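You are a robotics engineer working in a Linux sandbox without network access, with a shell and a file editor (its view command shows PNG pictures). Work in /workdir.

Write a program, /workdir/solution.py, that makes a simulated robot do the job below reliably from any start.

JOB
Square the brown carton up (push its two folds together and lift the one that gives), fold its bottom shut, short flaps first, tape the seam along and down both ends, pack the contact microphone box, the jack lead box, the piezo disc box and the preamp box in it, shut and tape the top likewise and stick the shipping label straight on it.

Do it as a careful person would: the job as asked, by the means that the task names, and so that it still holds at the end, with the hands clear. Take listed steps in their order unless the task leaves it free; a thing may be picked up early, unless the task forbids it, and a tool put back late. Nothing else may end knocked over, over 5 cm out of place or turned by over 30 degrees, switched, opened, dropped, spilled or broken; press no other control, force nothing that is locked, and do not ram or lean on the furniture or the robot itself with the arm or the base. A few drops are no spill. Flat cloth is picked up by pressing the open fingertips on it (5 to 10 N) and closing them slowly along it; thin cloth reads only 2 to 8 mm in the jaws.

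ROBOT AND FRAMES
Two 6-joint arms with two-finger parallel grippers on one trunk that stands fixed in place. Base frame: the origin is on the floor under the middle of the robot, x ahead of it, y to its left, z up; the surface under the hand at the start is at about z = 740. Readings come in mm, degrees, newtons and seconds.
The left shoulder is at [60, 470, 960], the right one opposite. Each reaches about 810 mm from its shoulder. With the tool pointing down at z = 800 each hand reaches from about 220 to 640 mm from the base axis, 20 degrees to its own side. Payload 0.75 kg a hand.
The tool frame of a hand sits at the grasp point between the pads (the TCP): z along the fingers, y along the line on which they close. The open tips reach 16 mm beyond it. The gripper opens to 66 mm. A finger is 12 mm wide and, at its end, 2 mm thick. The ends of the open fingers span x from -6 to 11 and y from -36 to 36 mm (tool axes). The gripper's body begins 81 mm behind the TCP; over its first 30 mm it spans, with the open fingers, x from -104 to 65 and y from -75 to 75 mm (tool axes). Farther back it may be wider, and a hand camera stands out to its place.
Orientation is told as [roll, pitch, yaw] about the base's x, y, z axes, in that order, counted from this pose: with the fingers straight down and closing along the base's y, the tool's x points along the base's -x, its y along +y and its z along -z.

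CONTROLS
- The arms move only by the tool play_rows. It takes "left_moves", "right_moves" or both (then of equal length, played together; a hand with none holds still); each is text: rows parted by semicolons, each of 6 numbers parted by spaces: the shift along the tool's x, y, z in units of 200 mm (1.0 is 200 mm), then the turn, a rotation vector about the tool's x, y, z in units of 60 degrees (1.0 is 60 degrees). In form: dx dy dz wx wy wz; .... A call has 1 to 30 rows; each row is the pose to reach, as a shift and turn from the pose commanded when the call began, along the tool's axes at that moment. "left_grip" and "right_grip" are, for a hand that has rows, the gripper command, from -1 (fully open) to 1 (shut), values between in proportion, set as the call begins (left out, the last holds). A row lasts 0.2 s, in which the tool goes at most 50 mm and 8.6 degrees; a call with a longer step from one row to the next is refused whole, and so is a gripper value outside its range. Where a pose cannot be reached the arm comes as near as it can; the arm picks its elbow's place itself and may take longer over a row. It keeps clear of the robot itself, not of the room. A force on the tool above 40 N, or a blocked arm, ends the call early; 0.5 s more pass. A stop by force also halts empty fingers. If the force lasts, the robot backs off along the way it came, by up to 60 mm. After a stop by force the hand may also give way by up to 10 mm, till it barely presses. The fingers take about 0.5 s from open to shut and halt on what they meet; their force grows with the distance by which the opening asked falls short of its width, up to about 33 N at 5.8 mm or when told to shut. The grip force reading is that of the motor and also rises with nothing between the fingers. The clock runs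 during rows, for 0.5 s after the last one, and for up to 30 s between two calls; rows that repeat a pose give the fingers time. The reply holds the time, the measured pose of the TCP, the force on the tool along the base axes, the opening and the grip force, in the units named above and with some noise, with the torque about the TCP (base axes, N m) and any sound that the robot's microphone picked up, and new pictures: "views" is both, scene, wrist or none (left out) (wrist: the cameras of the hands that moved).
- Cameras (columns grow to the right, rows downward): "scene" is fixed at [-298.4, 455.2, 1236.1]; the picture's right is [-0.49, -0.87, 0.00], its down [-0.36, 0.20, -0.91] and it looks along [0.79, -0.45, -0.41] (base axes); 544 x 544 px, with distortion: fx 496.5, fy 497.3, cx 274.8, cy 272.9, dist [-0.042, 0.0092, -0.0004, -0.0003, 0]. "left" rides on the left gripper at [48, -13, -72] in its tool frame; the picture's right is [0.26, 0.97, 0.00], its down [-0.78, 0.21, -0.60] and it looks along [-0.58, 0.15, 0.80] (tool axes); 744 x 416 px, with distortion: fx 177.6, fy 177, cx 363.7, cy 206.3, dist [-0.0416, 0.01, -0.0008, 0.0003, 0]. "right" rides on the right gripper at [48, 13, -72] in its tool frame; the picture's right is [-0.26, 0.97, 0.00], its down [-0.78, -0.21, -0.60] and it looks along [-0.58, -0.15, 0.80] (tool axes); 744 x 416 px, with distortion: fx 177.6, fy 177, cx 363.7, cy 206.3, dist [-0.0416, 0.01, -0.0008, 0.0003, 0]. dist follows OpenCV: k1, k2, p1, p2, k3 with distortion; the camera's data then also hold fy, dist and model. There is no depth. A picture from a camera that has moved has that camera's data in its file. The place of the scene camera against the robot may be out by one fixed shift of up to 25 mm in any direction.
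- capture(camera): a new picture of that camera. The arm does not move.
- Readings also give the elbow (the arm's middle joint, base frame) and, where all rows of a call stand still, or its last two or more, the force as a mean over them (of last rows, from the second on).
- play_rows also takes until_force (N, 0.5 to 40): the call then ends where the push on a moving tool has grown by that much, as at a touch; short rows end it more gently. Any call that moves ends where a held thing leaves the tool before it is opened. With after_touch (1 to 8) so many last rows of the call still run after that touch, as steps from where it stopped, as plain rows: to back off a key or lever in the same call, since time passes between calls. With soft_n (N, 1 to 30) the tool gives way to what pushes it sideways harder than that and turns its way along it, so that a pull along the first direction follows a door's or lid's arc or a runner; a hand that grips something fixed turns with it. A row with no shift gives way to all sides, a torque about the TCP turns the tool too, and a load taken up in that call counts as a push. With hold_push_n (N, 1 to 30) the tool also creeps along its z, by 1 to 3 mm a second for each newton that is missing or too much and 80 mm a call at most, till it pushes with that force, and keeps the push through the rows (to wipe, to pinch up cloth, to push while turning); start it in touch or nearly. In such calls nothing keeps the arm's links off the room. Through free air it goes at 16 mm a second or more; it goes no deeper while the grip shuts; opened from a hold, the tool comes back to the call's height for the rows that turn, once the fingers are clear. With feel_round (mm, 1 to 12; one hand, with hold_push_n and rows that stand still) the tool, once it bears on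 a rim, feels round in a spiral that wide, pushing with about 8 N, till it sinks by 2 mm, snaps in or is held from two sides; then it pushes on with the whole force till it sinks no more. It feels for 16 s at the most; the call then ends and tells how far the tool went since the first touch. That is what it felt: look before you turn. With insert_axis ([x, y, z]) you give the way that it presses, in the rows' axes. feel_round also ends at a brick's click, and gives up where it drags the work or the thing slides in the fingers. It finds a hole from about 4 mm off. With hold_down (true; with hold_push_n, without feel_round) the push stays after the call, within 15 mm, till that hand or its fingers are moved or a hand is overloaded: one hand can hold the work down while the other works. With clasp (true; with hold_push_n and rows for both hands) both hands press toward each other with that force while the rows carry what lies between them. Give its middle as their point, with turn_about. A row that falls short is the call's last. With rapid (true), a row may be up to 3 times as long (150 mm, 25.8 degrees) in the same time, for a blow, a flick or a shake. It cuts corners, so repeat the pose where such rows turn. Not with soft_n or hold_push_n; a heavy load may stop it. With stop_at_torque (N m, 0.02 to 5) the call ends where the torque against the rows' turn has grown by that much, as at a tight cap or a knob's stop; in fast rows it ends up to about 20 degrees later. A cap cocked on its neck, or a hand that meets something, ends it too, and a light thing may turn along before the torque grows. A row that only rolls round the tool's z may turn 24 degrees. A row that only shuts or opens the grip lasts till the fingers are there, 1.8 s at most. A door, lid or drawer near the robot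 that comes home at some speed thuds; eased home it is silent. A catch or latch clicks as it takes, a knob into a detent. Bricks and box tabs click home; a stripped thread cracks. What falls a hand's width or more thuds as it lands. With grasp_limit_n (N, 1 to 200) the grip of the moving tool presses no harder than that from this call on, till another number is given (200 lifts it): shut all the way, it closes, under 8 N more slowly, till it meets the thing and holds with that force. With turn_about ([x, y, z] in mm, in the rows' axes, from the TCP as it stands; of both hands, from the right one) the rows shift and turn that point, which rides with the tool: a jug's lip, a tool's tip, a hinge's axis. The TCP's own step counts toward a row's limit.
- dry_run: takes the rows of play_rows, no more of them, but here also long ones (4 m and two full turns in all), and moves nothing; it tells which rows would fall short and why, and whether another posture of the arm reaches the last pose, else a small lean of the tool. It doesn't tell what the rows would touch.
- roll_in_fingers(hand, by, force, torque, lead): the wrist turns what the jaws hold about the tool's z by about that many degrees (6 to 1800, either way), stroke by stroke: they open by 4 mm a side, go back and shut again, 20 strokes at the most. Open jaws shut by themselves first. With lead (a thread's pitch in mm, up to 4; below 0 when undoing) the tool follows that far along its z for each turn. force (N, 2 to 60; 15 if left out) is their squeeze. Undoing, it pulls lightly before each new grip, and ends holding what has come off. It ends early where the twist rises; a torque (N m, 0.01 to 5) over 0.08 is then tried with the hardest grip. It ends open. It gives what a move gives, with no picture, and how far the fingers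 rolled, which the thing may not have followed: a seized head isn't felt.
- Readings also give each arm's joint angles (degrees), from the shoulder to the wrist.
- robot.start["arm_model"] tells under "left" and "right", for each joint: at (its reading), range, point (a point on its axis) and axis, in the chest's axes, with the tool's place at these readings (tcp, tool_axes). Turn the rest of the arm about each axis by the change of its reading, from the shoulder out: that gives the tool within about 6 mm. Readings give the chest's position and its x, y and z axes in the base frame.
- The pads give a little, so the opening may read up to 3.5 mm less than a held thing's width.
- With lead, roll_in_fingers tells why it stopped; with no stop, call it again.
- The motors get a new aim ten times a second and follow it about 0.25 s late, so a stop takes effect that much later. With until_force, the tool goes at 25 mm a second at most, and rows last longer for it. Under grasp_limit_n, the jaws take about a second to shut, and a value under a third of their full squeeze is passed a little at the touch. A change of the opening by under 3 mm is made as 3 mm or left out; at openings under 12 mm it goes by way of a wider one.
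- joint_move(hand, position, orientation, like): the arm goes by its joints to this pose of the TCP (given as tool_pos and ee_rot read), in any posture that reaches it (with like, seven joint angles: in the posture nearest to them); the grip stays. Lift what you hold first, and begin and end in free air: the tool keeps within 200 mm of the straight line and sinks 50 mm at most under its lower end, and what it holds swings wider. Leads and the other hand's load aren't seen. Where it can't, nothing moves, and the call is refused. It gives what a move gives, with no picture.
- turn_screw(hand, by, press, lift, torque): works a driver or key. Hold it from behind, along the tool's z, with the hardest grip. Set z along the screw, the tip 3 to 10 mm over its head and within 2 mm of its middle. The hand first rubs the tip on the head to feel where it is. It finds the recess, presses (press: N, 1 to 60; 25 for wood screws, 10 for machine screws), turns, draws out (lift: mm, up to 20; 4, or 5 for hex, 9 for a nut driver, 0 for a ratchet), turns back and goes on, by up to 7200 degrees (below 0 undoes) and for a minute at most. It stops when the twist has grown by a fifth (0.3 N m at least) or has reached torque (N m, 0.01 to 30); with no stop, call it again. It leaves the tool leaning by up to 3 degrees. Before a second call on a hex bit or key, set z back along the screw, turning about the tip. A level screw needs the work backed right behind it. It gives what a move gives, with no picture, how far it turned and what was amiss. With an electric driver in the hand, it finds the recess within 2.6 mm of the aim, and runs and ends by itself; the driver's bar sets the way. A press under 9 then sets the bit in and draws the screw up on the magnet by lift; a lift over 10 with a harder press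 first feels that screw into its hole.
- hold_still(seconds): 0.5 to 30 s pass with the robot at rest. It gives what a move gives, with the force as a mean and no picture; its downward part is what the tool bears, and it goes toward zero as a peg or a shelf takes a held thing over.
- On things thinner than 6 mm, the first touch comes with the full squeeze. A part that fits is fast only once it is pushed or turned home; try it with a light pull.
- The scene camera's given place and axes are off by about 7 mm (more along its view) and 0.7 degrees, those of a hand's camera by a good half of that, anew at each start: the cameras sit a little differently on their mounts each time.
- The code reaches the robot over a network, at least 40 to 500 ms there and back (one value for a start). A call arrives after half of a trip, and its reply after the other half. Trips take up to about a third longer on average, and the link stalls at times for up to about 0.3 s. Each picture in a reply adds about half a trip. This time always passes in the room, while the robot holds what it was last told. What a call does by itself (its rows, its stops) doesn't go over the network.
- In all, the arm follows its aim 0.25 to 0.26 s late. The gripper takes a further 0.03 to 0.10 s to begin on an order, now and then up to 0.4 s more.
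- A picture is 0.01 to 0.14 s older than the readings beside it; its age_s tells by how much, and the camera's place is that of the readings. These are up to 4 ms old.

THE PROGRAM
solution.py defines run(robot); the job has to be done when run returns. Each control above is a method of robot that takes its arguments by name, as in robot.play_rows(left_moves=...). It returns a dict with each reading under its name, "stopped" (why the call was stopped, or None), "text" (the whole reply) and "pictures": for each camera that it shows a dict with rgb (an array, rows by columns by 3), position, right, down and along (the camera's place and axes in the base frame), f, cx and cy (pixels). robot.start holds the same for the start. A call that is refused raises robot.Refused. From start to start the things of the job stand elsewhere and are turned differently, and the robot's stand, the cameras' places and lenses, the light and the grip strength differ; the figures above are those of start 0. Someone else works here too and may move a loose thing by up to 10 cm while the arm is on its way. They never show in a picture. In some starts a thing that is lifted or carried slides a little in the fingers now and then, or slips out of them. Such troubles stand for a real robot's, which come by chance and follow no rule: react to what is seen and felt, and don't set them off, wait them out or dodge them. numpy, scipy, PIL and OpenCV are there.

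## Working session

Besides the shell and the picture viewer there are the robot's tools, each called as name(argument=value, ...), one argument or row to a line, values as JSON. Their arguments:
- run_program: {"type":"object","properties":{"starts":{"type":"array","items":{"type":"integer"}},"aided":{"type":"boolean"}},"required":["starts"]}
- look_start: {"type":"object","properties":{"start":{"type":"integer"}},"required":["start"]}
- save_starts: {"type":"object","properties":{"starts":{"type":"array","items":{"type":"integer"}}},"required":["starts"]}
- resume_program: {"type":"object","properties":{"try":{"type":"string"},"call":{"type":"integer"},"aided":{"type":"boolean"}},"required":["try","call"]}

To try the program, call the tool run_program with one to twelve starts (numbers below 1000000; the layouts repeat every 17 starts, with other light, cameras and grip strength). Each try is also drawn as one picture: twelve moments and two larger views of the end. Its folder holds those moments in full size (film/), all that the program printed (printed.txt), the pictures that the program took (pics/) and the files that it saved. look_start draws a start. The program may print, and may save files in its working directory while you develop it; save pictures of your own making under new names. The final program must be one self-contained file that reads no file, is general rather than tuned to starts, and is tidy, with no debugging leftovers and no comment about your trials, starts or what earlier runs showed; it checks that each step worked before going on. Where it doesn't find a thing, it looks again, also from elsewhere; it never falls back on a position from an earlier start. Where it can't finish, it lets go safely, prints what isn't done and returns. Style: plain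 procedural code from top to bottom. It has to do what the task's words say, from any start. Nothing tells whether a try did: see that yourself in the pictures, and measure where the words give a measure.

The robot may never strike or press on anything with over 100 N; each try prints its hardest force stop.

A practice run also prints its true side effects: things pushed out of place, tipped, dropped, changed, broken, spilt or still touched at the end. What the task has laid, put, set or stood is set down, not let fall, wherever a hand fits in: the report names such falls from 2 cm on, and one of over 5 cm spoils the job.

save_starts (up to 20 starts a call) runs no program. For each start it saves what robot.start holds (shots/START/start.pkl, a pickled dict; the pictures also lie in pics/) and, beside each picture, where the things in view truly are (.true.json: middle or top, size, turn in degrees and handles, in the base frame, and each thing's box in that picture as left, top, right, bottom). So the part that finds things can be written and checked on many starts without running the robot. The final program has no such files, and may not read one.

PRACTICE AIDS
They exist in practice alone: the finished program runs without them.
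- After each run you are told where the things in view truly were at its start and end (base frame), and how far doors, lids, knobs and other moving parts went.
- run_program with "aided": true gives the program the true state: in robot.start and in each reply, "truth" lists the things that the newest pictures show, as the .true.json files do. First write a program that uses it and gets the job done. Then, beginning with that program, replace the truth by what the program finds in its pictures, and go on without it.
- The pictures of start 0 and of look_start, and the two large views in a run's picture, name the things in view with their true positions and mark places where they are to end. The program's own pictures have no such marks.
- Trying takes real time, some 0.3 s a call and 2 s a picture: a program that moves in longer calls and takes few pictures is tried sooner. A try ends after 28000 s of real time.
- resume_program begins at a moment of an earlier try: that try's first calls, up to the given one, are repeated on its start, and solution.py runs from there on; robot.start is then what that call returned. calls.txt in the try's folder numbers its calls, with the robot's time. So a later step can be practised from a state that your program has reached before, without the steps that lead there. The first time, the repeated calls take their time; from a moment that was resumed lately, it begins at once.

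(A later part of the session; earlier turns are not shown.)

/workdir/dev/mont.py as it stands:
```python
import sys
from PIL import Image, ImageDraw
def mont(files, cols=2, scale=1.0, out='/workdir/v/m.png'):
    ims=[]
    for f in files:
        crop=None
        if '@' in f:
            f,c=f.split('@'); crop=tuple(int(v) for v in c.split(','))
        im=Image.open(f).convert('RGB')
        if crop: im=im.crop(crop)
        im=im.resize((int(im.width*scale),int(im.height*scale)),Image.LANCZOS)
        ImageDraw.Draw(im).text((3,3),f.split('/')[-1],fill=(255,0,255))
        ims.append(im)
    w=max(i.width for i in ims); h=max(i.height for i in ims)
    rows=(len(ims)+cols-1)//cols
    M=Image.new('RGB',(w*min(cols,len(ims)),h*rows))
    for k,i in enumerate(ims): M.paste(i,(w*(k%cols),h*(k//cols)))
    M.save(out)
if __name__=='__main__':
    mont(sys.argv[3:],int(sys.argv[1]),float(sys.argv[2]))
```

resume_program(
  try="092_start33",
  call=161,
  aided=true,
)

```text
start 33: the program ran to its end; ended at 467 s after 98 calls; force stops 0; side effects: none; picture: runs/095_start33/film.png
truly, at the start (base frame, mm): brown carton middle [474.0, 35.0, 742.0], turned -90.0 degrees; contact microphone box middle [512.0, 381.0, 767.0], turned -77.0 degrees; brown carton inside top [432.0, 35.0, 818.0], turned -90.0 degrees; jack lead box middle [381.0, 328.0, 765.0], turned -28.0 degrees; piezo disc box middle [637.0, 232.0, 761.0], turned 45.0 degrees; preamp box middle [499.0, 203.0, 764.0], turned 88.0 degrees; shipping label middle [454.0, -485.0, 815.0], turned -79.0 degrees; brown carton back bottom flap middle [388.0, -115.0, 751.0], turned to 0.0 degrees (shut 90.0, open 0.0); brown carton back wall middle [475.0, -115.0, 751.0], turned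 to 178.0 degrees (shut 90.0, open 0.0); brown carton front bottom flap middle [388.0, 35.0, 742.0], turned to 0.0 degrees (shut 90.0, open 0.0); brown carton left bottom flap middle [392.0, 65.0, 748.0], turned to 0.0 degrees (shut 90.0, open 0.0); brown carton left wall middle [474.0, 65.0, 748.0], turned to 2.0 degrees (shut 90.0, open 0.0); brown carton back top flap middle [561.0, -115.0, 751.0], turned to 0.0 degrees (shut 90.0, open 0.0); red tape gun middle [477.0, -323.0, 769.0], turned 6.0 degrees; brown carton front top flap middle [561.0, 35.0, 742.0], turned to 0.0 degrees (shut 90.0, open 0.0); brown carton left top flap middle [557.0, 65.0, 748.0], turned to 0.0 degrees (shut 90.0, open 0.0)
truly, at the end (base frame, mm): brown carton middle [332.0, -108.0, 864.0], turned -36.0 degrees; contact microphone box middle [512.0, 381.0, 767.0], turned -77.0 degrees; brown carton inside top [377.0, -46.0, 906.0], turned -36.0 degrees; jack lead box middle [381.0, 328.0, 765.0], turned -28.0 degrees; piezo disc box middle [637.0, 232.0, 761.0], turned 45.0 degrees; preamp box middle [499.0, 203.0, 764.0], turned 88.0 degrees; shipping label middle [454.0, -485.0, 815.0], turned -79.0 degrees; brown carton left bottom flap middle [323.0, -8.0, 906.0], turned to 92.9 degrees (shut 90.0, open 0.0); brown carton left wall middle [293.0, 16.0, 864.0], turned to 88.0 degrees (shut 90.0, open 0.0); brown carton right bottom flap middle [435.0, -87.0, 908.0], turned to 91.1 degrees (shut 90.0, open 0.0); brown carton right wall middle [465.0, -110.0, 864.0], turned to 88.0 degrees (shut 90.0, open 0.0); brown carton front bottom flap middle [354.0, -77.0, 912.0], turned to 90.3 degrees (shut 90.0, open 0.0); brown carton back bottom flap middle [404.0, -17.0, 912.0],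 turned to 90.4 degrees (shut 90.0, open 0.0); brown carton left top flap middle [292.0, 16.0, 782.0], turned to -1.2 degrees (shut 90.0, open 0.0); brown carton right top flap middle [465.0, -110.0, 782.0], turned to 1.0 degrees (shut 90.0, open 0.0); brown carton back wall middle [426.0, 13.0, 864.0], turned to 92.0 degrees (shut 90.0, open 0.0)
truly, parts that move: brown carton back bottom flap turns from 90 (shut) to 0 (open) degrees: 0 at the start, -12.2 to 90.4 on the way, 90.4 at the end; brown carton back wall turns from 90 (shut) to 0 (open) degrees: 178 at the start, 45 to 178 on the way, 92 at the end; brown carton front bottom flap turns from 90 (shut) to 0 (open) degrees: 0 at the start, -1 to 90.5 on the way, 90.3 at the end; brown carton left bottom flap turns from 90 (shut) to 0 (open) degrees: 0 at the start, -0.4 to 154.2 on the way, 92.9 at the end; brown carton left wall turns from 90 (shut) to 0 (open) degrees: 2 at the start, 2 to 135 on the way, 88 at the end; brown carton back top flap turns from 90 (shut) to 0 (open) degrees: 0 at the start, -3.1 to 2.8 on the way, -1 at the end; brown carton front top flap turns from 90 (shut) to 0 (open) degrees: 0 at the start, 0 to 4.5 on the way, 1.9 at the end; brown carton left top flap turns from 90 (shut) to 0 (open) degrees: 0 at the start, -2 to 0 on the way, -1.2 at the end
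```

```bash
cd /workdir && for r in 093_start14 094_start17 095_start33; do echo == $r; cut -c1-125 runs/$r/log.txt | grep -v "^  see" | awk 'NR<=22 || /whole|tails|Failed|Error/'; done; tail -22 runs/094_start17/log.txt | cut -c1-200
```

```text
== 093_start14
loaded 092_start14/state_gun.pkl 0.07
cant 0 grasp [-2.7  0.  -6.5] [156.8  31.6  90.7]
  -142 -50 -40 read [-139,2,-49] F [-1,1,-1] w 21.8 true [-134,7,-47] lean -40 tip -1 c [3,1] L[-3,-5,1] 
  -130 -50 -40 read [-127,0,-54] F [-13,13,-7] w 21.8 true [-123,6,-53] lean -41 tip -1 c [2,0] L[-3,-5,1] 
  -120 -50 -40 read [-122,-4,-49] F [-19,12,-6] w 22.0 true [-120,0,-52] lean -38 tip -1 c [1,-5] L[-2,0,1] r
  -120 -32 -38 read [-113,-1,-31] F [-9,3,-10] w 23.1 true [-121,4,-44] lean -33 tip -1 c [1,-5] L[-3,0,2] 
  -120 -12 -30 read [-112,2,-9] F [-15,11,-6] w 23.1 true [-121,7,-21] lean -25 tip -1 c [2,-5] L[-3,1,1] 
  -120  -6 -26 read [-111,2,-4] F [-12,13,-4] w 23.1 true [-120,5,-14] lean -21 tip -0 c [2,-5] L[-3,1,1] 
  -116   9 -21 read [-112,2,10] F [-10,11,-2] w 22.4 true [-114,6,4] lean -18 tip -1 c [1,-6] L[-2,1,1] 
  -116  12 -21 read [-110,1,13] F [-4,3,-7] w 22.2 true [-103,8,11] lean -21 tip -2 c [1,-6] L[-2,1,1] 
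  -114  13 -21 read [-103,2,14] F [-9,12,-3] w 21.8 true [-96,9,11] lean -22 tip -2 c [1,-7] L[-2,2,0] 
  -103  14 -20 read [-94,1,12] F [-8,11,0] w 21.8 true [-90,9,11] lean -20 tip -2 c [1,-7] L[-2,2,0] 
   -80  14 -18 read [-77,-2,12] F [-7,7,4] w 21.8 true [-70,5,11] lean -19 tip -2 c [1,-7] L[-2,2,1] r
cant 0 grasp [-0.7  0.  -5.9] [157.7  31.6  92.9]
   -55  14 -16 read [-56,0,10] F [-6,8,5] w 21.8 true [-51,4,10] lean -16 tip -1 c [1,-7] L[-2,3,1] r
   -30  14 -15 read [-30,-1,9] F [-5,9,6] w 21.8 true [-25,3,10] lean -15 tip -1 c [1,-8] L[-2,3,1] r
behind t=409.8 | l [409,33,930] off [0,-1,3] F [2,-2,22] w 65.8
     5  14 -12 read [7,0,10] F [-4,8,5] w 22.0 true [12,2,10] lean -12 tip -0 c [1,2] L[0,1,-4] r
    40  14  -5 read [38,-1,11] F [-3,7,8] w 22.0 true [45,0,10] lean -5 tip -0 c [1,2] L[0,1,-3] r
    70  14  12 read [62,2,12] F [-3,-5,6] w 22.0 true [67,3,11] lean 14 tip -0 c [1,5] L[0,1,-3] r
    92  14  28 read [84,1,13] F [-5,-7,2] w 21.8 true [87,0,11] lean 31 tip 0 c [3,2] L[0,1,-3] r
   108  13  40 read [125,-5,-1] F [-8,-9,-7] w 21.8 true [126,-5,-2] lean 38 tip 0 c [3,2] L[0,3,-3] r
whole True
  tails [0.24 0.03]
== 094_start17
loaded 092_start17/state_gun.pkl 0.06
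cant 2 grasp [ 9.3 -0.6 -5.7] [132.3  33.2 134.2]
  -142 -50 -40 read [-141,0,-51] F [0,1,-1] w 22.0 true [-140,4,-48] lean -39 tip -2 c [-2,3] L[-2,-3,1] 
  -130 -50 -40 read [-128,-2,-55] F [-14,17,-5] w 22.0 true [-128,4,-53] lean -40 tip -2 c [-3,4] L[-2,-3,1] 
  -120 -50 -40 read [-109,-4,-49] F [-17,12,-6] w 23.8 true [-125,4,-66] lean -33 tip -2 c [-3,4] L[-3,-3,1] r
  -120 -32 -38 read [-108,0,-29] F [-8,4,-10] w 23.5 true [-123,6,-43] lean -31 tip -3 c [-3,4] L[-3,-3,1] 
  -120 -12 -30 read [-105,2,-9] F [-17,15,-3] w 23.5 true [-125,6,-23] lean -23 tip -3 c [-3,4] L[-3,-3,1] 
  -120  -6 -26 read [-105,3,-4] F [-12,15,-2] w 23.5 true [-125,8,-17] lean -19 tip -2 c [-3,4] L[-3,-3,1] 
  -116   9 -21 read [-109,1,8] F [-10,14,-1] w 23.0 true [-124,6,-1] lean -15 tip -3 c [-2,3] L[-3,-3,1] 
  -116  12 -21 read [-107,-1,12] F [1,-1,-8] w 22.5 true [-117,3,7] lean -17 tip -2 c [-2,3] L[-3,-3,1] 
  -116  16 -21 read [-105,0,17] F [3,-5,-9] w 22.5 true [-112,6,13] lean -18 tip -3 c [-2,3] L[-3,-2,1] 
  -116  19 -21 read [-105,0,18] F [5,-6,-8] w 22.2 true [-112,6,14] lean -18 tip -3 c [-2,3] L[-3,-2,1] 
  -114  14 -21 read [-101,1,15] F [-10,15,0] w 22.0 true [-106,4,11] lean -19 tip -2 c [-2,3] L[-3,-2,1] 
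  -103  14 -20 read [-96,-2,12] F [-9,13,4] w 22.0 true [-95,0,12] lean -20 tip -2 c [-3,2] L[-3,-1,1] 
   -80  14 -18 read [-79,-4,10] F [-7,10,6] w 22.0 true [-75,-4,11] lean -18 tip -1 c [-3,2] L[-2,-1,0] rr
cant 0 grasp [ 9.3 -0.6 -5.7] [132.3  33.2 134.2]
   -55  14 -16 read [-54,-3,8] F [-5,10,7] w 22.0 true [-49,-2,11] lean -17 tip 1 c [-3,2] L[-2,-1,0] r
   -30  14 -15 read [-32,-1,9] F [-6,10,7] w 22.0 true [-25,-2,11] lean -17 tip 1 c [-3,2] L[-3,-1,1] r
behind t=481.2 | l [402,33,930] off [0,-1,3] F [-4,3,23] w 66.0
     5  14 -12 read [4,-2,9] F [-4,9,7] w 22.0 true [9,-2,11] lean -13 tip 1 c [-4,5] L[1,2,-3] r
    40  14  -5 read [42,-1,9] F [-1,6,6] w 22.0 true [47,-1,11] lean -6 tip 0 c [-4,5] L[1,2,-3] rr
    70  14  12 read [66,2,11] F [-2,-6,3] w 22.0 true [67,0,11] lean 14 tip 1 c [-4,9] L[1,3,-3] r
== 095_start33
loaded 092_start33/state_gun.pkl 0.07
cant 4 grasp [ 7.4  0.8 -5.6] [129.8  32.8 135.3]
  -142 -50 -40 read [-142,-3,-47] F [0,0,-1] w 22.0 true [-139,-3,-48] lean -39 tip -4 c [0,0] L[-2,-5,0] 
  -130 -50 -40 read [-129,-1,-55] F [-15,16,-5] w 22.0 true [-125,-3,-55] lean -40 tip -3 c [-1,-1] L[-2,-5,1] 
  -120 -50 -40 read [-115,-3,-49] F [-16,10,-5] w 22.9 true [-123,-3,-64] lean -34 tip -4 c [-1,-4] L[-1,-1,1] 
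  -120 -32 -38 read [-113,-2,-29] F [-9,2,-10] w 23.2 true [-123,-3,-44] lean -31 tip -4 c [-1,-4] L[-2,0,1] r
  -120 -12 -30 read [-111,0,-11] F [-17,13,-4] w 23.2 true [-124,-1,-24] lean -23 tip -4 c [0,-5] L[-2,0,1] 
  -120  -6 -26 read [-110,3,-4] F [-11,11,-3] w 23.0 true [-123,2,-16] lean -20 tip -5 c [0,-5] L[-1,0,1] r
  -116   9 -21 read [-110,1,9] F [-8,9,-4] w 22.9 true [-123,-1,-2] lean -15 tip -4 c [0,-5] L[-2,0,1] 
  -116  12 -21 read [-110,0,12] F [-5,5,-4] w 22.3 true [-115,1,6] lean -17 tip -5 c [0,-5] L[-2,0,1] 
  -114  13 -21 read [-100,2,14] F [-9,14,-1] w 22.0 true [-100,1,11] lean -20 tip -4 c [0,-5] L[-2,0,1] 
  -103  14 -20 read [-95,0,13] F [-8,12,3] w 22.0 true [-92,0,11] lean -20 tip -5 c [0,-5] L[-1,-1,1] 
   -80  14 -18 read [-76,-2,12] F [-7,10,5] w 22.0 true [-71,-4,10] lean -18 tip -4 c [-1,-6] L[-1,1,1] r
cant 0 grasp [ 8.5  0.8 -5.5] [129.9  32.7 136.3]
   -55  14 -16 read [-56,-2,9] F [-6,12,7] w 22.0 true [-47,-3,11] lean -17 tip -0 c [0,-6] L[-1,2,1] r
   -30  14 -15 read [-31,-1,9] F [-5,11,6] w 22.0 true [-23,-5,10] lean -16 tip 0 c [0,-6] L[-1,1,2] r
behind t=390.1 | l [411,25,929] off [1,2,2] F [2,2,24] w 65.2
     5  14 -12 read [6,-1,10] F [-3,10,6] w 22.0 true [14,-4,10] lean -13 tip -0 c [1,0] L[-1,-1,-1] r
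    40  14  -5 read [39,0,11] F [-1,7,8] w 22.0 true [48,-6,10] lean -6 tip 0 c [1,0] L[-1,-1,-2] r
    70  14  12 read [65,1,11] F [-4,-7,4] w 22.0 true [69,-4,11] lean 14 tip 0 c [1,0] L[-1,0,-2] r
    92  14  28 read [85,0,12] F [-5,-9,0] w 22.0 true [91,-8,11] lean 30 tip 1 c [2,1] L[0,0,-2] r
   108  13  40 read [118,-2,2] F [-8,-10,-7] w 22.0 true [121,-9,2] lean 39 tip -0 c [2,1] L[0,0,-2] r
whole True
  tails [0.25 0.14]
  -116  12 -21 read [-107,-1,12] F [1,-1,-8] w 22.5 true [-117,3,7] lean -17 tip -2 c [-2,3] L[-3,-3,1] 
  -116  16 -21 read [-105,0,17] F [3,-5,-9] w 22.5 true [-112,6,13] lean -18 tip -3 c [-2,3] L[-3,-2,1] 
  -116  19 -21 read [-105,0,18] F [5,-6,-8] w 22.2 true [-112,6,14] lean -18 tip -3 c [-2,3] L[-3,-2,1] 
  -114  14 -21 read [-101,1,15] F [-10,15,0] w 22.0 true [-106,4,11] lean -19 tip -2 c [-2,3] L[-3,-2,1] 
  -103  14 -20 read [-96,-2,12] F [-9,13,4] w 22.0 true [-95,0,12] lean -20 tip -2 c [-3,2] L[-3,-1,1] 
   -80  14 -18 read [-79,-4,10] F [-7,10,6] w 22.0 true [-75,-4,11] lean -18 tip -1 c [-3,2] L[-2,-1,0] rr
  see#6 gun 0.51* [8,3,0] phi 0 tilt 91 || err [2, -4, -9] yaw 39 tilt 91
cant 0 grasp [ 9.3 -0.6 -5.7] [132.3  33.2 134.2]
   -55  14 -16 read [-54,-3,8] F [-5,10,7] w 22.0 true [-49,-2,11] lean -17 tip 1 c [-3,2] L[-2,-1,0] r
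   -30  14 -15 read [-32,-1,9] F [-6,10,7] w 22.0 true [-25,-2,11] lean -17 tip 1 c [-3,2] L[-3,-1,1] r
behind t=481.2 | l [402,33,930] off [0,-1,3] F [-4,3,23] w 66.0
  see#7 carton 0.75 [372,-30,866] phi 144 th 91 90/92/90/92 || [378,-30,864] yaw -35 tilt 90 th 91 b 90/92/90/? t 4/-1/1/?
     5  14 -12 read [4,-2,9] F [-4,9,7] w 22.0 true [9,-2,11] lean -13 tip 1 c [-4,5] L[1,2,-3] r
    40  14  -5 read [42,-1,9] F [-1,6,6] w 22.0 true [47,-1,11] lean -6 tip 0 c [-4,5] L[1,2,-3] rr
    70  14  12 read [66,2,11] F [-2,-6,3] w 22.0 true [67,0,11] lean 14 tip 1 c [-4,9] L[1,3,-3] r
  see#8 carton 0.76 [376,-25,866] phi 144 th 92 90/92/90/92 || [381,-24,864] yaw -35 tilt 90 th 91 b 90/92/90/? t 9/-1/-3/?
    92  14  28 read [84,1,10] F [-6,-8,-1] w 22.0 true [83,0,12] lean 31 tip 1 c [-4,8] L[0,3,-2] r
   108  13  40 read [120,-1,3] F [-9,-12,-8] w 22.0 true [119,-2,3] lean 39 tip 0 c [-4,8] L[0,3,-2] 
   118  -3  48 read [121,1,-11] F [-12,-13,-8] w 22.0 true [121,1,-10] lean 47 tip -1 c [-4,8] L[0,2,-2] 
   122  -8  53 read [116,3,-15] F [-13,-13,-7] w 22.0 true [115,1,-14] lean 52 tip -0 c [-4,18] L[0,2,0] 
  see#9 carton 0.84 [378,-15,866] phi 142 th 94 90/92/90/92 || [390,-12,862] yaw -35 tilt 91 th 91 b 90/92/90/? t 19/-1/-5/?
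roll([(wall, height, 57, -force, 1)], u, 4) | glide(poses, [course[-1], key], n, pushes) | return play({h: [entry[h] for entry in paths] for h in paths[0]}, push=forces, **options) | raise Failed("the
```

```bash
cd /workdir && tail -1 runs/094_start17/log.txt; tail -16 runs/093_start14/log.txt | cut -c1-130; sed -n '/^def glide/,/^def /p;/^def paths_of/,/^def /p;/^def hold_down/,/^def /p' src/*.py; python3 dev/mont.py 1 0.8 runs/093_start14/ends.jpg runs/095_start33/ends.jpg
```

```text
roll([(wall, height, 57, -force, 1)], u, 4) | glide(poses, [course[-1], key], n, pushes) | return play({h: [entry[h] for entry in paths] for h in paths[0]}, push=forces, **options) | raise Failed("the %s arm cannot reach %s" % (h, np.round(paths[h][-1][0]))) | <run_path>.Failed: the right arm cannot reach [ 181.  157. 1031.]
   122  -8  53 read [119,-2,-18] F [-8,-10,-5] w 22.0 true [123,-1,-20] lean 51 tip -1 c [3,2] L[0,3,-3] 
  see#9 carton 0.93 [384,-26,866] phi 145 th 91 90/92/90/92 || [384,-24,864] yaw -35 tilt 90 th 91 b 90/92/90/? t 4/-1/0/?
   120 -12  57 read [109,-4,-22] F [-2,-10,-4] w 22.7 true [122,-6,-32] lean 51 tip -0 c [2,1] L[0,3,-3] 
   120 -22  57 read [104,0,-28] F [10,5,-2] w 23.1 true [122,-9,-43] lean 52 tip 2 c [2,1] L[0,3,-3] r
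   120 -32  57 read [104,0,-38] F [12,8,-4] w 23.1 true [121,-10,-52] lean 53 tip 2 c [2,1] L[0,3,-3] 
   120 -41  57 read [104,2,-44] F [13,7,-4] w 23.1 true [122,-6,-59] lean 52 tip 1 c [2,1] L[0,3,-3] 
   120 -50  57 read [104,2,-49] F [7,2,-5] w 23.1 true [122,-7,-64] lean 51 tip 1 c [1,1] L[0,3,-3] 
   120 -50  46 read [103,2,-38] F [9,11,-6] w 23.3 true [123,-6,-51] lean 41 tip 1 c [1,1] L[0,3,-3] 
   122 -50  36 read [108,0,-47] F [8,11,-5] w 23.3 true [129,-7,-56] lean 30 tip 1 c [1,1] L[0,3,-3] 
   150 -40  32 read [159,-2,-36] F [-1,-2,-8] w 23.3 true [182,-10,-43] lean 24 tip 1 c [1,1] L[0,3,-3] 
   150  39  15 read [153,4,39] F [1,3,-9] w 22.7 true [169,9,35] lean 11 tip -3 c [2,2] L[0,3,-3] snap
whole True
laid back t=464.3 | r [409,-293,763] off [1,1,2] F [-2,0,6] w 22.0
  see#12 carton 0.92 [383,-29,866] phi 145 th 91 85/92/85/92 || [382,-26,864] yaw -35 tilt 90 phi 145 th 91 b 90/92/90/94 t 2/-1/0
  see#15 carton 0.77 [384,-27,866] phi 145 th 91 85/92/85/92 || [382,-26,864] yaw -35 tilt 90 phi 145 th 91 b 90/92/90/94 t ?/-1/?
  tails [0.24 0.03]
def glide(poses, keys, n=6, pushes=None, **options):
    """Move the hands through poses(*key) along the keys; pushes(*key) gives the forces wanted at each key."""
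    paths = [poses(*key) for key in between(keys, n)]
    forces = [pushes(*key) for key in between(keys, n)] if pushes else None
    return play({h: [entry[h] for entry in paths] for h in paths[0]}, push=forces, **options)


def withdraw(hands, by):
def paths_of(poses, keys):
    return {h: [poses(*key)[h] for key in keys] for h in poses(*keys[0])}


def headroom(paths, width, *but):
def hold_down(pose, force):
    """Set the left fingertips down at the pose and press."""
    path = line(aim("left"), pose, evenly(5)) + [pose] * 3
    play({"left": path}, push=[{"left": -force * share * EZ} for share in (0, 0, 0, 0, 0.15, 0.5, 0.85, 1)])
    correct("left", EZ)


def hold_long_flaps():
```

View /workdir/v/m.png

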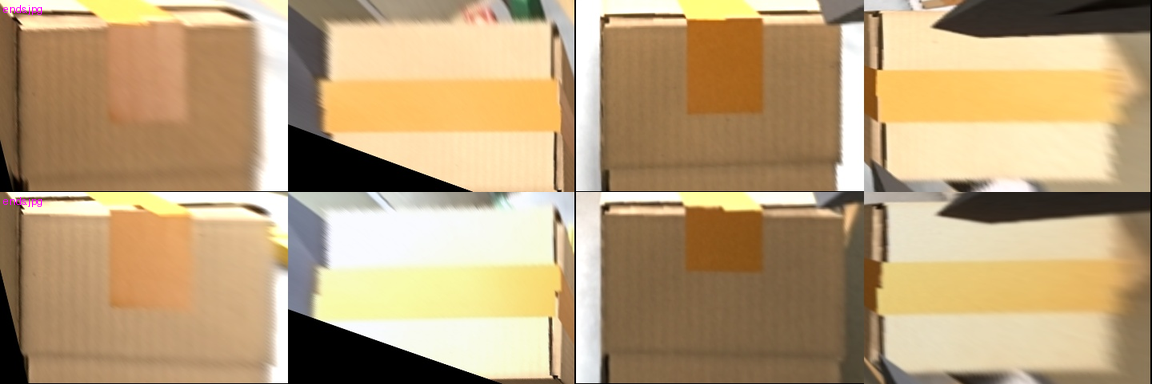

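```bash
cd /workdir && tail -19 runs/095_start33/log.txt | cut -c1-130; sed -n 60,100p runs/092_start17/log.txt | head -0; for r in 092_start17; do grep -nE "^   (12[0-9]|11[0-9]|10[0-9]| 92) " runs/$r/log.txt | cut -c1-130 | head -34; done; grep -n "^PLACE" src/*; sed -n '/^def carton_top/,/^def /p' src/*.py
```

```text
    92  14  28 read [85,0,12] F [-5,-9,0] w 22.0 true [91,-8,11] lean 30 tip 1 c [2,1] L[0,0,-2] r
   108  13  40 read [118,-2,2] F [-8,-10,-7] w 22.0 true [121,-9,2] lean 39 tip -0 c [2,1] L[0,0,-2] r
   118  -3  48 read [118,1,-9] F [-7,-8,-6] w 22.0 true [123,-5,-10] lean 48 tip -0 c [2,1] L[-1,0,-2] 
   122  -8  53 read [116,0,-15] F [-9,-11,-6] w 22.0 true [123,-6,-17] lean 52 tip -0 c [2,1] L[-1,0,-2] 
  see#9 carton 0.77 [378,-45,866] phi 146 th 88 90/92/90/92 || [378,-49,864] yaw -36 tilt 90 th 88 b 90/93/90/? t -3/-1/?/?
   120 -12  57 read [103,0,-17] F [-5,-10,-4] w 22.9 true [118,-8,-29] lean 52 tip -0 c [-1,0] L[0,0,-3] 
   120 -22  57 read [100,3,-26] F [11,10,-2] w 22.9 true [117,-7,-39] lean 53 tip 1 c [-1,0] L[0,1,-2] 
   120 -32  57 read [101,5,-36] F [14,13,-4] w 23.0 true [117,-8,-49] lean 52 tip 1 c [-1,0] L[0,1,-2] 
   120 -41  57 read [101,4,-40] F [11,8,-4] w 23.0 true [118,-8,-54] lean 52 tip 1 c [-1,0] L[0,1,-2] 
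   120 -50  57 read [99,2,-45] F [13,9,-4] w 23.2 true [118,-11,-61] lean 51 tip 1 c [-1,0] L[0,1,-2] 
   120 -50  46 read [111,0,-43] F [12,13,-5] w 23.2 true [132,-11,-56] lean 40 tip 0 c [-1,0] L[0,1,-2] 
   122 -50  36 read [112,-2,-50] F [9,13,-4] w 22.9 true [133,-7,-60] lean 30 tip -1 c [-1,0] L[0,1,-1] 
   150 -40  32 read [163,-3,-39] F [-6,-9,-7] w 22.9 true [184,-9,-46] lean 25 tip -1 c [-1,0] L[0,1,-1] 
   150  39  15 read [156,-1,36] F [1,3,-8] w 22.1 true [170,-4,33] lean 12 tip -1 c [-2,-1] L[0,1,-1] 
whole True
laid back t=444.8 | r [434,-344,762] off [0,0,3] F [-5,-1,14] w 22.0
  see#12 carton 0.70* [383,-45,866] phi 144 th 89 89/92/74/92 || [379,-47,864] yaw -36 tilt 90 phi 144 th 88 b 90/93/90/91 t -1/-1
  see#15 carton 0.64* [383,-45,866] phi 143 th 89 89/92/74/92 || [379,-47,864] yaw -36 tilt 90 phi 144 th 88 b 90/93/90/91 t ?/-1/
  tails [0.25 0.14]
119:    92  14  28 read [83,1,11] F [-6,-9,0] w 22.0 true [81,-4,13] lean 31 tip 2 c [-4,3] L[1,2,-3] r
120:   108  13  40 read [119,-3,1] F [-9,-12,-8] w 22.0 true [119,-7,2] lean 38 tip 0 c [-4,3] L[1,2,-3] 
121:   118  -3  48 read [121,0,-9] F [-10,-10,-6] w 22.0 true [120,-3,-8] lean 47 tip -0 c [-4,3] L[1,2,-3] 
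122:   122  -8  53 read [116,1,-13] F [-10,-13,-6] w 22.0 true [116,-4,-12] lean 52 tip 0 c [-4,3] L[0,3,-3] 
124:   120 -12  57 read [104,1,-16] F [-8,-14,-6] w 23.0 true [114,-2,-27] lean 52 tip 0 c [-6,3] L[0,2,-3] 
125:   120 -22  57 read [103,7,-31] F [13,11,-4] w 23.0 true [115,-1,-45] lean 52 tip 1 c [-6,3] L[1,2,-3] 
126:   120 -32  57 read [100,6,-31] F [14,10,-4] w 23.5 true [115,1,-47] lean 51 tip 0 c [-6,3] L[1,2,-3] r
127:   120 -41  57 read [97,3,-44] F [14,11,-6] w 24.0 true [115,-7,-62] lean 50 tip 1 c [-6,3] L[1,2,-2] 
128:   120 -50  57 read [94,2,-50] F [16,13,-5] w 24.2 true [117,-14,-71] lean 48 tip 3 c [-6,3] L[0,2,-3] 
129:   120 -50  46 read [111,-1,-39] F [10,11,-5] w 24.2 true [139,-19,-56] lean 35 tip 2 c [-6,3] L[1,1,-2] snap
130:   122 -50  36 read [107,-9,-48] F [9,14,-3] w 24.2 true [135,-27,-58] lean 27 tip 4 c [-6,3] L[2,1,-3] 
172:    92  14  28 read [83,2,11] F [-5,-8,2] w 22.0 true [84,1,11] lean 30 tip 1 c [-5,3] L[2,1,-3] r
173:   108  13  40 read [119,-1,0] F [-10,-12,-8] w 22.0 true [119,-4,2] lean 38 tip 1 c [-5,3] L[1,2,-3] 
174:   118  -3  48 read [120,1,-9] F [-9,-9,-5] w 22.0 true [119,-1,-8] lean 47 tip -0 c [-5,3] L[1,2,-3] 
175:   122  -8  53 read [115,3,-13] F [-11,-13,-7] w 22.0 true [116,-1,-12] lean 52 tip 0 c [-5,3] L[1,2,-3] 
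177:   120 -12  57 read [102,3,-15] F [-5,-10,-4] w 23.2 true [114,1,-28] lean 51 tip 0 c [-7,2] L[1,2,-3] 
178:   120 -22  57 read [100,8,-30] F [20,17,-4] w 23.2 true [115,3,-44] lean 51 tip 1 c [-7,2] L[1,2,-2] 
179:   120 -32  57 read [99,9,-31] F [14,11,-2] w 23.2 true [115,6,-46] lean 50 tip -0 c [-7,2] L[1,2,-2] r
180:   120 -41  57 read [100,7,-45] F [12,9,-6] w 23.5 true [114,4,-58] lean 50 tip 0 c [-7,2] L[1,2,-2] 
181:   120 -50  57 read [97,3,-50] F [17,13,-5] w 24.0 true [113,-6,-66] lean 50 tip 1 c [-7,2] L[1,2,-3] 
182:   120 -50  46 read [114,-1,-37] F [9,12,-5] w 24.0 true [134,-10,-50] lean 37 tip 0 c [-7,2] L[1,2,-3] 
183:   122 -50  36 read [110,-9,-46] F [10,13,-3] w 24.0 true [132,-18,-56] lean 29 tip 2 c [-7,2] L[1,2,-3] 
305:    92  14  28 read [88,2,7] F [-6,-7,1] w 21.8 true [95,-8,12] lean 29 tip 1 c [-1,3] L[2,2,-4] r
306:   108  13  40 read [116,-1,-1] F [-10,-10,-6] w 21.8 true [123,-14,2] lean 39 tip 1 c [-1,3] L[1,2,-4] 
307:   118  -3  48 read [116,3,-12] F [-12,-11,-5] w 21.8 true [124,-10,-9] lean 47 tip 0 c [-1,3] L[1,2,-4] 
308:   122  -8  53 read [111,6,-15] F [-14,-12,-5] w 21.8 true [120,-7,-15] lean 52 tip 0 c [-1,3] L[1,2,-4] 
310:   120 -12  57 read [98,5,-17] F [-5,-9,-4] w 23.0 true [119,-3,-30] lean 52 tip 0 c [-2,2] L[2,2,-4] 
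311:   120 -22  57 read [97,11,-30] F [-5,-6,-5] w 23.0 true [117,4,-43] lean 52 tip -1 c [-2,2] L[2,3,-4] 
312:   120 -32  57 read [97,18,-40] F [11,8,-7] w 23.0 true [116,10,-52] lean 51 tip -1 c [-2,2] L[2,3,-4] 
313:   120 -41  57 read [96,17,-44] F [16,13,-8] w 23.0 true [119,11,-57] lean 50 tip -2 c [-2,2] L[2,3,-4] 
314:   120 -50  57 read [96,14,-44] F [11,8,-7] w 23.0 true [117,8,-56] lean 50 tip -2 c [-2,2] L[2,2,-4] 
315:   120 -50  46 read [134,-7,-40] F [12,12,-6] w 23.0 true [158,-14,-47] lean 35 tip -3 c [-2,2] L[2,3,-4] 
316:   122 -50  36 read [130,-21,-47] F [10,11,-6] w 23.0 true [155,-28,-51] lean 27 tip -1 c [-2,2] L[2,3,-5] 
358:    92  14  28 read [87,0,11] F [-7,-8,1] w 22.0 true [89,-2,12] lean 29 tip 1 c [-1,3] L[2,2,-3] r
src/7carton.py:4:PLACE = (379.0, -36.0, 140.0)
def carton_top():
    """The middle of the carton's top, the way to its left end and the way to its back."""
    c = WORLD["carton"]
    return V(c["x"], c["y"], c["z"] + DEEP / 2), heading(c["phi"]), heading(c["phi"] - 90)


def shut_long_flaps():
```

```bash
cd /workdir && tail -32 runs/095_start33/calls.txt | cut -c1-150
```

```text
228 411.0 s capture
229 412.5 s play_rows
230 412.6 s capture
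231 414.1 s play_rows
232 414.3 s capture
233 416.4 s play_rows
234 416.5 s capture
235 418.2 s play_rows
236 418.4 s capture
237 420.5 s play_rows
238 420.7 s capture
239 423.2 s play_rows
240 423.3 s capture
241 429.7 s play_rows
242 435.7 s play_rows
243 438.1 s play_rows
244 439.2 s play_rows
245 440.3 s play_rows
246 442.9 s play_rows
247 444.8 s play_rows
248 446.2 s play_rows
249 448.7 s play_rows
250 450.9 s play_rows
251 451.8 s joint_move
252 457.7 s play_rows
253 457.8 s capture
254 458.1 s capture
255 458.4 s capture
256 465.9 s play_rows
257 466.0 s capture
258 466.3 s capture
259 466.5 s capture
```

```bash
cd /workdir && for d in runs/092* runs/088*; do grep -E "^ +(10[89]|1[1-5][0-9]) .* read " $d/log.txt | awk -v n=$(basename $d) '{if ($1==108) printf "\n%s ", n; t=$11; gsub(/[][]/,"",t); split(t,a,","); c=$17; gsub(/[][]/,"",c); split(c,b,","); s=""; for(i=19;i<=NF;i++) s=s $i; printf "%d,%s/%s%s ", a[1]-b[1],a[3],$13,(s?"<" s ">":"")}'; done; echo
```

```text
092_start14 128,-7/37<r> 125,-22/45 119,-25/51 120,-37/51 120,-45/52<r> 120,-55/52 118,-61/52 118,-63/51 123,-51/40 131,-57/29 184,-46/23 168,36/11<snap> 
092_start14 122,-3/38<r> 122,-12/47 120,-19/52 120,-31/52 122,-48/52<r> 120,-54/52 120,-56/51 120,-64/51 122,-51/40 126,-56/30 178,-43/24 169,34/10<snap> 
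092_start14 122,-4/38<r> 122,-15/46 119,-19/52 120,-34/51 120,-44/52<r> 120,-51/52<snap,r> 120,-57/51 120,-58/51 124,-57/39<r> 131,-58/29 180,-49/24 168,33/11<snap> 
092_start15 120,4/38 120,-7/46 121,-12/51 122,-25/50 122,-37/51 121,-49/51<r> 121,-62/50 121,-64/50 123,-56/39<snap> 132,-55/28 179,-36/22 162,28/11 
092_start15 125,1/37 125,-9/46 119,-13/52 121,-26/52 122,-36/52 121,-45/52<r> 121,-51/51<snap,r> 121,-61/51<r> 124,-62/40 129,-56/31 178,-47/24 169,35/10<snap> 
092_start17 123,2/38 124,-8/47 120,-12/52 120,-27/52 121,-45/52 121,-47/51<r> 121,-62/50 123,-71/48 145,-56/35<snap> 141,-58/27 197,-48/21 179,27/8 
092_start17 124,2/38 124,-8/47 121,-12/52 121,-28/51 122,-44/51 122,-46/50<r> 121,-58/50 120,-66/50 141,-50/37 139,-56/29 193,-47/23 184,32/8<snap> 
092_start17 124,2/39 125,-9/47 121,-15/52 121,-30/52 119,-43/52 118,-52/51 121,-57/50 119,-56/50 160,-47/35 157,-51/27 201,-32/23<snap> 175,32/10 
092_start17 118,3/39 118,-7/48 120,-15/52 120,-32/50 119,-50/51 119,-49/50 120,-49/50 120,-59/50 139,-53/38<snap,r> 130,-57/30 183,-36/24 173,25/9<snap> 
092_start24 119,-1/39<r> 120,-11/47 120,-16/52 120,-29/51 117,-45/53<r> 118,-50/52 119,-56/51 118,-57/51 121,-47/40 125,-52/30 179,-42/24 167,35/10<snap> 
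092_start24 123,6/39 124,-5/48 121,-11/53 120,-23/52 119,-34/52 119,-46/52 120,-46/51 119,-60/51 143,-45/39 138,-52/31 188,-31/25 175,27/11 
092_start27 119,2/38<r> 120,-10/47 121,-16/51 121,-29/51 120,-37/52 121,-44/52<r> 121,-54/52 120,-57/51 120,-53/41<snap> 125,-53/31 175,-40/24 165,41/10 
092_start27 116,4/39<r> 119,-5/47 119,-11/52 119,-24/52 119,-38/52 119,-45/52<r> 119,-49/51<snap,r> 118,-54/51 120,-58/41<r> 128,-54/30 175,-44/24 169,40/9<snap> 
092_start28 114,6/39 119,-4/47 121,-12/52 120,-25/51 120,-37/52 122,-55/51<r> 120,-60/52 120,-62/51 120,-42/40 124,-51/30 164,-40/26 160,35/11 
092_start28 115,9/39 120,-4/47 121,-9/52 120,-24/52 120,-44/51<r> 120,-49/51 119,-51/52<snap,r> 121,-60/51 122,-50/39<r> 125,-53/30 167,-43/26 162,37/11<snap> 
092_start29 122,2/38 120,-9/47 120,-15/52 121,-28/52 119,-38/53 120,-51/53<r> 120,-53/52 119,-60/52 123,-46/40 125,-51/31 174,-38/25 169,38/11<snap> 
092_start33 122,-2/39 121,-14/48 121,-19/52 121,-34/51 121,-47/52 120,-51/51 122,-63/49 122,-69/49 130,-55/39<snap> 135,-60/29 185,-44/24 178,27/9 
092_start33 121,-2/39<r> 120,-12/48 119,-18/53 120,-29/52 119,-44/53<r> 120,-54/52 120,-57/51 121,-65/51 129,-51/39 128,-57/31 183,-46/25 164,32/13<snap> 
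092_start33 118,0/39 120,-11/48 119,-16/52 121,-31/51 120,-46/51<snap,r> 121,-49/51 121,-56/50<snap,r> 121,-62/51 133,-50/39 127,-54/31 179,-40/25 169,28/10<snap> 
092_start33 117,2/39<r> 120,-10/48 119,-15/53 120,-31/52 120,-45/52<r> 120,-49/51 120,-56/51<snap,r> 120,-59/51 129,-54/40 129,-59/31 181,-40/25 167,27/12<snap> 
092_start9 118,1/39 121,-10/47 120,-14/53 121,-34/52 119,-31/52 120,-31/51 120,-48/51 119,-57/52<r> 134,-61/40 129,-65/33 179,-47/27 166,33/12<snap> 
092_start9 117,2/40 121,-7/48 120,-13/53 121,-25/53 121,-37/53 121,-48/53<r> 120,-52/53<snap,r> 122,-55/52 120,-55/42 126,-56/32 162,-45/30 157,38/15<snap> 
088_start1 119,3/39 119,-8/48 119,-15/53 120,-26/53 121,-30/53 121,-34/52 119,-52/53<r> 121,-59/53 125,-57/42 128,-62/32 178,-44/27 169,37/12<snap> 
088_start1 118,1/39 120,-10/48 120,-17/52 119,-29/53 120,-48/53<r> 121,-50/52 120,-51/51<snap,r> 121,-59/51 129,-52/40<r> 129,-56/31 180,-38/25 166,27/12<snap> 
088_start2 118,4/38<r> 120,-8/47 120,-16/51 121,-30/50 119,-39/51<r> 119,-49/51 120,-55/50 119,-58/50 120,-53/40 125,-51/30 173,-41/24 162,40/11<snap> 
088_start2 117,4/39<r> 119,-10/47 119,-14/52 118,-28/51 119,-36/52 119,-43/52<r> 119,-46/51 119,-59/51<snap,r> 121,-61/40 128,-55/30 171,-46/25 162,41/12<snap> 
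088_start3 123,-3/39<r> 124,-16/47 119,-21/53 122,-31/53 121,-43/53<r> 121,-52/54 122,-53/53 120,-57/53 123,-46/41 127,-52/31 180,-38/25 171,32/12<snap> 
088_start3 124,-1/41 122,-12/49 120,-16/54 120,-26/54 121,-39/55 121,-49/55 122,-55/53 122,-61/52 123,-43/41<snap> 127,-51/31 182,-38/25 168,32/13 
088_start3 120,3/39 120,-5/47 120,-14/52 120,-25/52 120,-34/52 120,-44/52<r> 120,-53/52<snap,r> 119,-60/52<r> 120,-58/41 128,-56/31 175,-48/25 165,35/12<snap> 
088_start5 115,5/39 120,-6/47 120,-12/52 120,-26/51 120,-29/51 121,-34/50 118,-49/51<r> 119,-56/51 128,-61/40 129,-63/31 182,-46/25 169,36/11<snap> 
088_start5 117,4/39<r> 120,-10/47 119,-14/52 120,-32/50 119,-42/51<r> 120,-47/51 119,-57/51<snap,r> 120,-62/50<r> 122,-45/40 126,-52/31 173,-39/25 166,37/11<snap> 
088_start6 118,1/38<r> 119,-11/47 118,-17/52 121,-31/51 121,-38/51 121,-52/51<r> 121,-59/51 120,-64/51 123,-54/39<snap> 125,-53/30 173,-38/25 162,37/12 
088_start6 116,3/39<r> 119,-9/47 119,-16/52 120,-30/50 119,-39/51<r> 119,-47/51 120,-54/50<snap,r> 120,-58/50 120,-62/40<r> 128,-55/29 172,-47/25 168,42/10<snap> 
088_start8 125,-5/38 124,-15/47 119,-19/52 120,-32/52 120,-43/53<r> 120,-51/53 119,-64/53 121,-65/52 122,-47/41 123,-52/32 170,-34/28 164,31/14<snap> 
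088_start8 129,-1/38 127,-12/47 119,-15/53 121,-28/52 121,-39/53 122,-51/53<r> 121,-55/53 121,-56/53 125,-48/41 125,-54/33 172,-38/29 171,32/13<snap> 
088_start8 120,2/39 121,-11/47 121,-16/52 122,-29/52 122,-36/53 121,-47/53<r> 119,-53/53<snap,r> 121,-64/52<r> 122,-64/42 127,-57/32 161,-48/30 158,33/15<snap> 
```

```bash
cd /workdir && for d in runs/092* runs/088* runs/093* runs/095*; do grep -E "^ +(120) .* 57 read " $d/log.txt | awk -v n=$(basename $d | sed 's/_start/:/') '{if ($2==-12) printf "\n%s ", n; t=$11; gsub(/[][]/,"",t); split(t,a,","); r=$5; gsub(/[][]/,"",r); split(r,rr,","); c=$17; gsub(/[][]/,"",c); split(c,b,","); s=""; for(i=19;i<=NF;i++) s=s $i; printf "%3d,%3d(%2d) t%2d w%s%-9s| ", a[3],a[2]-b[2],rr[2],$15,$9,(s?"<" s ">":"")}'; done; echo
```

```text
092:14 -37,-11(-3) t 0 w22.7         | -45,-10( 0) t 2 w23.1<r>      | -55,-15( 0) t 3 w23.3         | -61,-13( 0) t 3 w23.3         | -63,-15( 1) t 2 w23.3         | 
092:14 -31, -8(-2) t 0 w22.7         | -48,-11(-1) t 2 w23.1<r>      | -54,-12(-1) t 2 w23.1         | -56,-10( 3) t 1 w23.3         | -64, -9( 2) t 1 w23.3         | 
092:14 -34, -9(-3) t 0 w22.9         | -44, -9( 2) t 1 w23.1<r>      | -51,-12( 1) t 2 w23.1<snap,r> | -57,-11( 2) t 2 w23.3         | -58, -9( 3) t 1 w23.3         | 
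092:15 -25, -4( 2) t 1 w23.0         | -37, -7( 2) t 2 w23.3         | -49,-10( 1) t 3 w23.5<r>      | -62,-11( 0) t 3 w23.5         | -64,-10( 3) t 3 w23.6         | 
092:15 -26, -5(-1) t 1 w22.8         | -36, -4( 1) t 2 w23.1         | -45, -3( 1) t 2 w23.1<r>      | -51, -4( 2) t 2 w23.1<snap,r> | -61, -4( 3) t 2 w23.1<r>      | 
092:17 -27, -5( 1) t 0 w23.0         | -45, -4( 7) t 1 w23.0         | -47, -2( 6) t 0 w23.5<r>      | -62,-10( 3) t 1 w24.0         | -71,-17( 2) t 3 w24.2         | 
092:17 -28, -1( 3) t 0 w23.2         | -44,  1( 8) t 1 w23.2         | -46,  4( 9) t 0 w23.2<r>      | -58,  2( 7) t 0 w23.5         | -66, -8( 3) t 1 w24.0         | 
092:17 -30, -5( 5) t 0 w23.0         | -43,  2(11) t-1 w23.0         | -52,  8(18) t-1 w23.0         | -57,  9(17) t-2 w23.0         | -56,  6(14) t-2 w23.0         | 
092:17 -32, -2( 2) t 0 w23.2         | -50,  6( 7) t 0 w23.2         | -49,  9(12) t 0 w23.2         | -49,  9(11) t-1 w23.2         | -59,  6( 7) t-1 w23.2         | 
092:24 -29,  1( 0) t 0 w22.8         | -45,  2( 2) t 1 w23.1<r>      | -50, -1( 1) t 1 w23.1         | -56,  0( 1) t 1 w23.1         | -57,  3( 2) t-1 w23.1         | 
092:24 -23, -1( 3) t-1 w22.8         | -34,  4( 8) t-1 w22.8         | -46,  6(12) t 0 w22.8         | -46,  6(11) t-1 w22.8         | -60,  0( 6) t-1 w22.8         | 
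092:27 -29, -4( 1) t 0 w22.6         | -37, -6( 0) t 1 w22.9         | -44, -7( 1) t 1 w23.1<r>      | -54, -6( 0) t 1 w23.2         | -57, -4( 4) t 1 w23.2         | 
092:27 -24, -2(-1) t-1 w22.6         | -38, -1( 1) t 0 w22.9         | -45, -6( 0) t 1 w23.1<r>      | -49, -3( 2) t 0 w23.1<snap,r> | -54, -2( 4) t 0 w23.1         | 
092:28 -25, -5( 2) t-1 w22.9         | -37, -5( 3) t 1 w22.9         | -55, -5( 1) t 1 w23.1<r>      | -60, -9(-1) t 2 w23.1         | -62, -9( 3) t 1 w23.1         | 
092:28 -24,  0( 3) t-1 w22.6         | -44, -1( 2) t 0 w23.1<r>      | -49, -2( 1) t 1 w23.1         | -51, -3( 1) t 1 w23.1<snap,r> | -60, -1( 3) t 0 w23.1         | 
092:29 -28, -1( 2) t-1 w22.6         | -38, -6( 0) t 1 w22.9         | -51, -9( 1) t 2 w23.0<r>      | -53, -9( 1) t 1 w23.0         | -60, -8( 2) t 1 w23.0         | 
092:33 -34,-15(-1) t 0 w23.0         | -47,-17( 1) t 2 w23.2         | -51,-20( 2) t 2 w23.6         | -63,-25( 1) t 2 w23.8         | -69,-27( 2) t 3 w23.9         | 
092:33 -29, -5( 0) t 0 w22.9         | -44, -6( 4) t 1 w23.0<r>      | -54, -9( 3) t 1 w23.2         | -57,-10( 1) t 1 w23.2         | -65,-11( 3) t 1 w23.4         | 
092:33 -31,-15( 1) t 0 w23.2         | -46,-10( 7) t 0 w23.2<snap,r> | -49,-11( 7) t 0 w23.2         | -56,-12( 7) t 0 w23.2<snap,r> | -62,-14( 4) t 0 w23.2         | 
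092:33 -31, -9( 2) t-1 w23.2         | -45, -6( 6) t-1 w23.2<r>      | -49, -6( 7) t 0 w23.2         | -56,-10( 4) t 0 w23.2<snap,r> | -59,-10( 3) t-1 w23.2         | 
092:9 -34, -8( 4) t 0 w22.6         | -31, -1(12) t-1 w22.6         | -31,  3(15) t-3 w22.6         | -48, -4( 8) t-1 w22.6         | -57, -8( 5) t-1 w22.6<r>      | 
092:9 -25,-10( 0) t 0 w22.9         | -37,-10( 1) t 2 w23.2         | -48,-11( 2) t 2 w23.2<r>      | -52,-12( 1) t 2 w23.2<snap,r> | -55,-10( 2) t 2 w23.2         | 
088:1 -26, -7( 2) t-1 w22.4         | -30, -2( 9) t-1 w22.4         | -34, -4( 8) t-1 w22.4         | -52, -8( 3) t 0 w22.6<r>      | -59, -9( 2) t 0 w22.6         | 
088:1 -29,  1( 0) t-1 w22.4         | -48,  2( 4) t 0 w22.4<r>      | -50,  6( 9) t-1 w22.6         | -51,  5( 6) t-1 w22.6<snap,r> | -59,  2( 3) t-1 w22.6         | 
088:2 -30, -9( 0) t 0 w23.0         | -39, -9( 0) t 1 w23.2<r>      | -49, -8( 1) t 2 w23.2         | -55, -8( 1) t 1 w23.2         | -58, -6( 2) t 1 w23.2         | 
088:2 -28, -4( 1) t-1 w22.7         | -36, -7( 1) t 0 w23.0         | -43,-10( 0) t 1 w23.0<r>      | -46, -7( 3) t 1 w23.2         | -59, -7( 2) t 1 w23.2<snap,r> | 
088:3 -31,  1( 2) t 0 w22.3         | -43, -5( 0) t 2 w22.6<r>      | -52,-10(-1) t 3 w22.9         | -53,-10( 1) t 2 w22.9         | -57, -8( 1) t 2 w22.9         | 
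088:3 -26, -8( 3) t 1 w22.3         | -39,-19( 1) t 4 w22.9         | -49,-22( 1) t 5 w22.9         | -55,-22( 1) t 5 w22.9         | -61,-25( 1) t 5 w23.2         | 
088:3 -25,  2( 4) t-1 w22.6         | -34, -2( 3) t 1 w22.9         | -44, -5( 1) t 2 w23.2<r>      | -53, -5( 1) t 2 w23.2<snap,r> | -60, -3( 2) t 1 w23.2<r>      | 
088:5 -26, -1( 4) t-1 w22.6         | -29,  1( 9) t-1 w22.7         | -34,  0( 9) t-2 w22.8         | -49, -8( 6) t-1 w22.8<r>      | -56,-10( 3) t-1 w22.8         | 
088:5 -32,  3(-1) t-1 w22.9         | -42,  1( 4) t 0 w23.0<r>      | -47,  0( 4) t 1 w23.2         | -57, -2( 3) t 1 w23.2<snap,r> | -62, -3( 3) t 1 w23.2<r>      | 
088:6 -31, -4(-1) t-1 w22.9         | -38, -6( 2) t 1 w23.1         | -52, -9( 1) t 2 w23.5<r>      | -59, -9( 1) t 2 w23.5         | -64,-12( 1) t 2 w23.5         | 
088:6 -30,  1(-1) t-1 w22.9         | -39, -2( 1) t 1 w23.3<r>      | -47, -5( 0) t 2 w23.3         | -54, -2( 2) t 1 w23.3<snap,r> | -58, -3( 3) t 1 w23.3         | 
088:8 -32, -4( 1) t 0 w22.6         | -43, -6( 0) t 2 w22.7<r>      | -51, -6( 0) t 2 w23.0         | -64, -8( 0) t 2 w23.0         | -65, -6( 0) t 1 w23.0         | 
088:8 -28,-13( 1) t 2 w22.6         | -39,-14( 2) t 3 w22.7         | -51,-13( 3) t 3 w22.7<r>      | -55,-15( 1) t 3 w22.7         | -56,-15( 2) t 3 w22.7         | 
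088:8 -29,-10(-2) t 0 w22.7         | -36,-11( 1) t 2 w23.2         | -47,-11( 1) t 2 w23.4<r>      | -53,-11( 2) t 2 w23.4<snap,r> | -64,-12( 2) t 2 w23.4<r>      | 
093:14 -32, -7(-4) t 0 w22.7         | -43,-10( 0) t 2 w23.1<r>      | -52,-11( 0) t 2 w23.1         | -59, -7( 2) t 1 w23.1         | -64, -8( 2) t 1 w23.1         | 
095:33 -29, -8( 0) t 0 w22.9         | -39, -7( 3) t 1 w22.9         | -49, -8( 5) t 1 w23.0         | -54, -8( 4) t 1 w23.0         | -61,-11( 2) t 1 w23.2         | 
```

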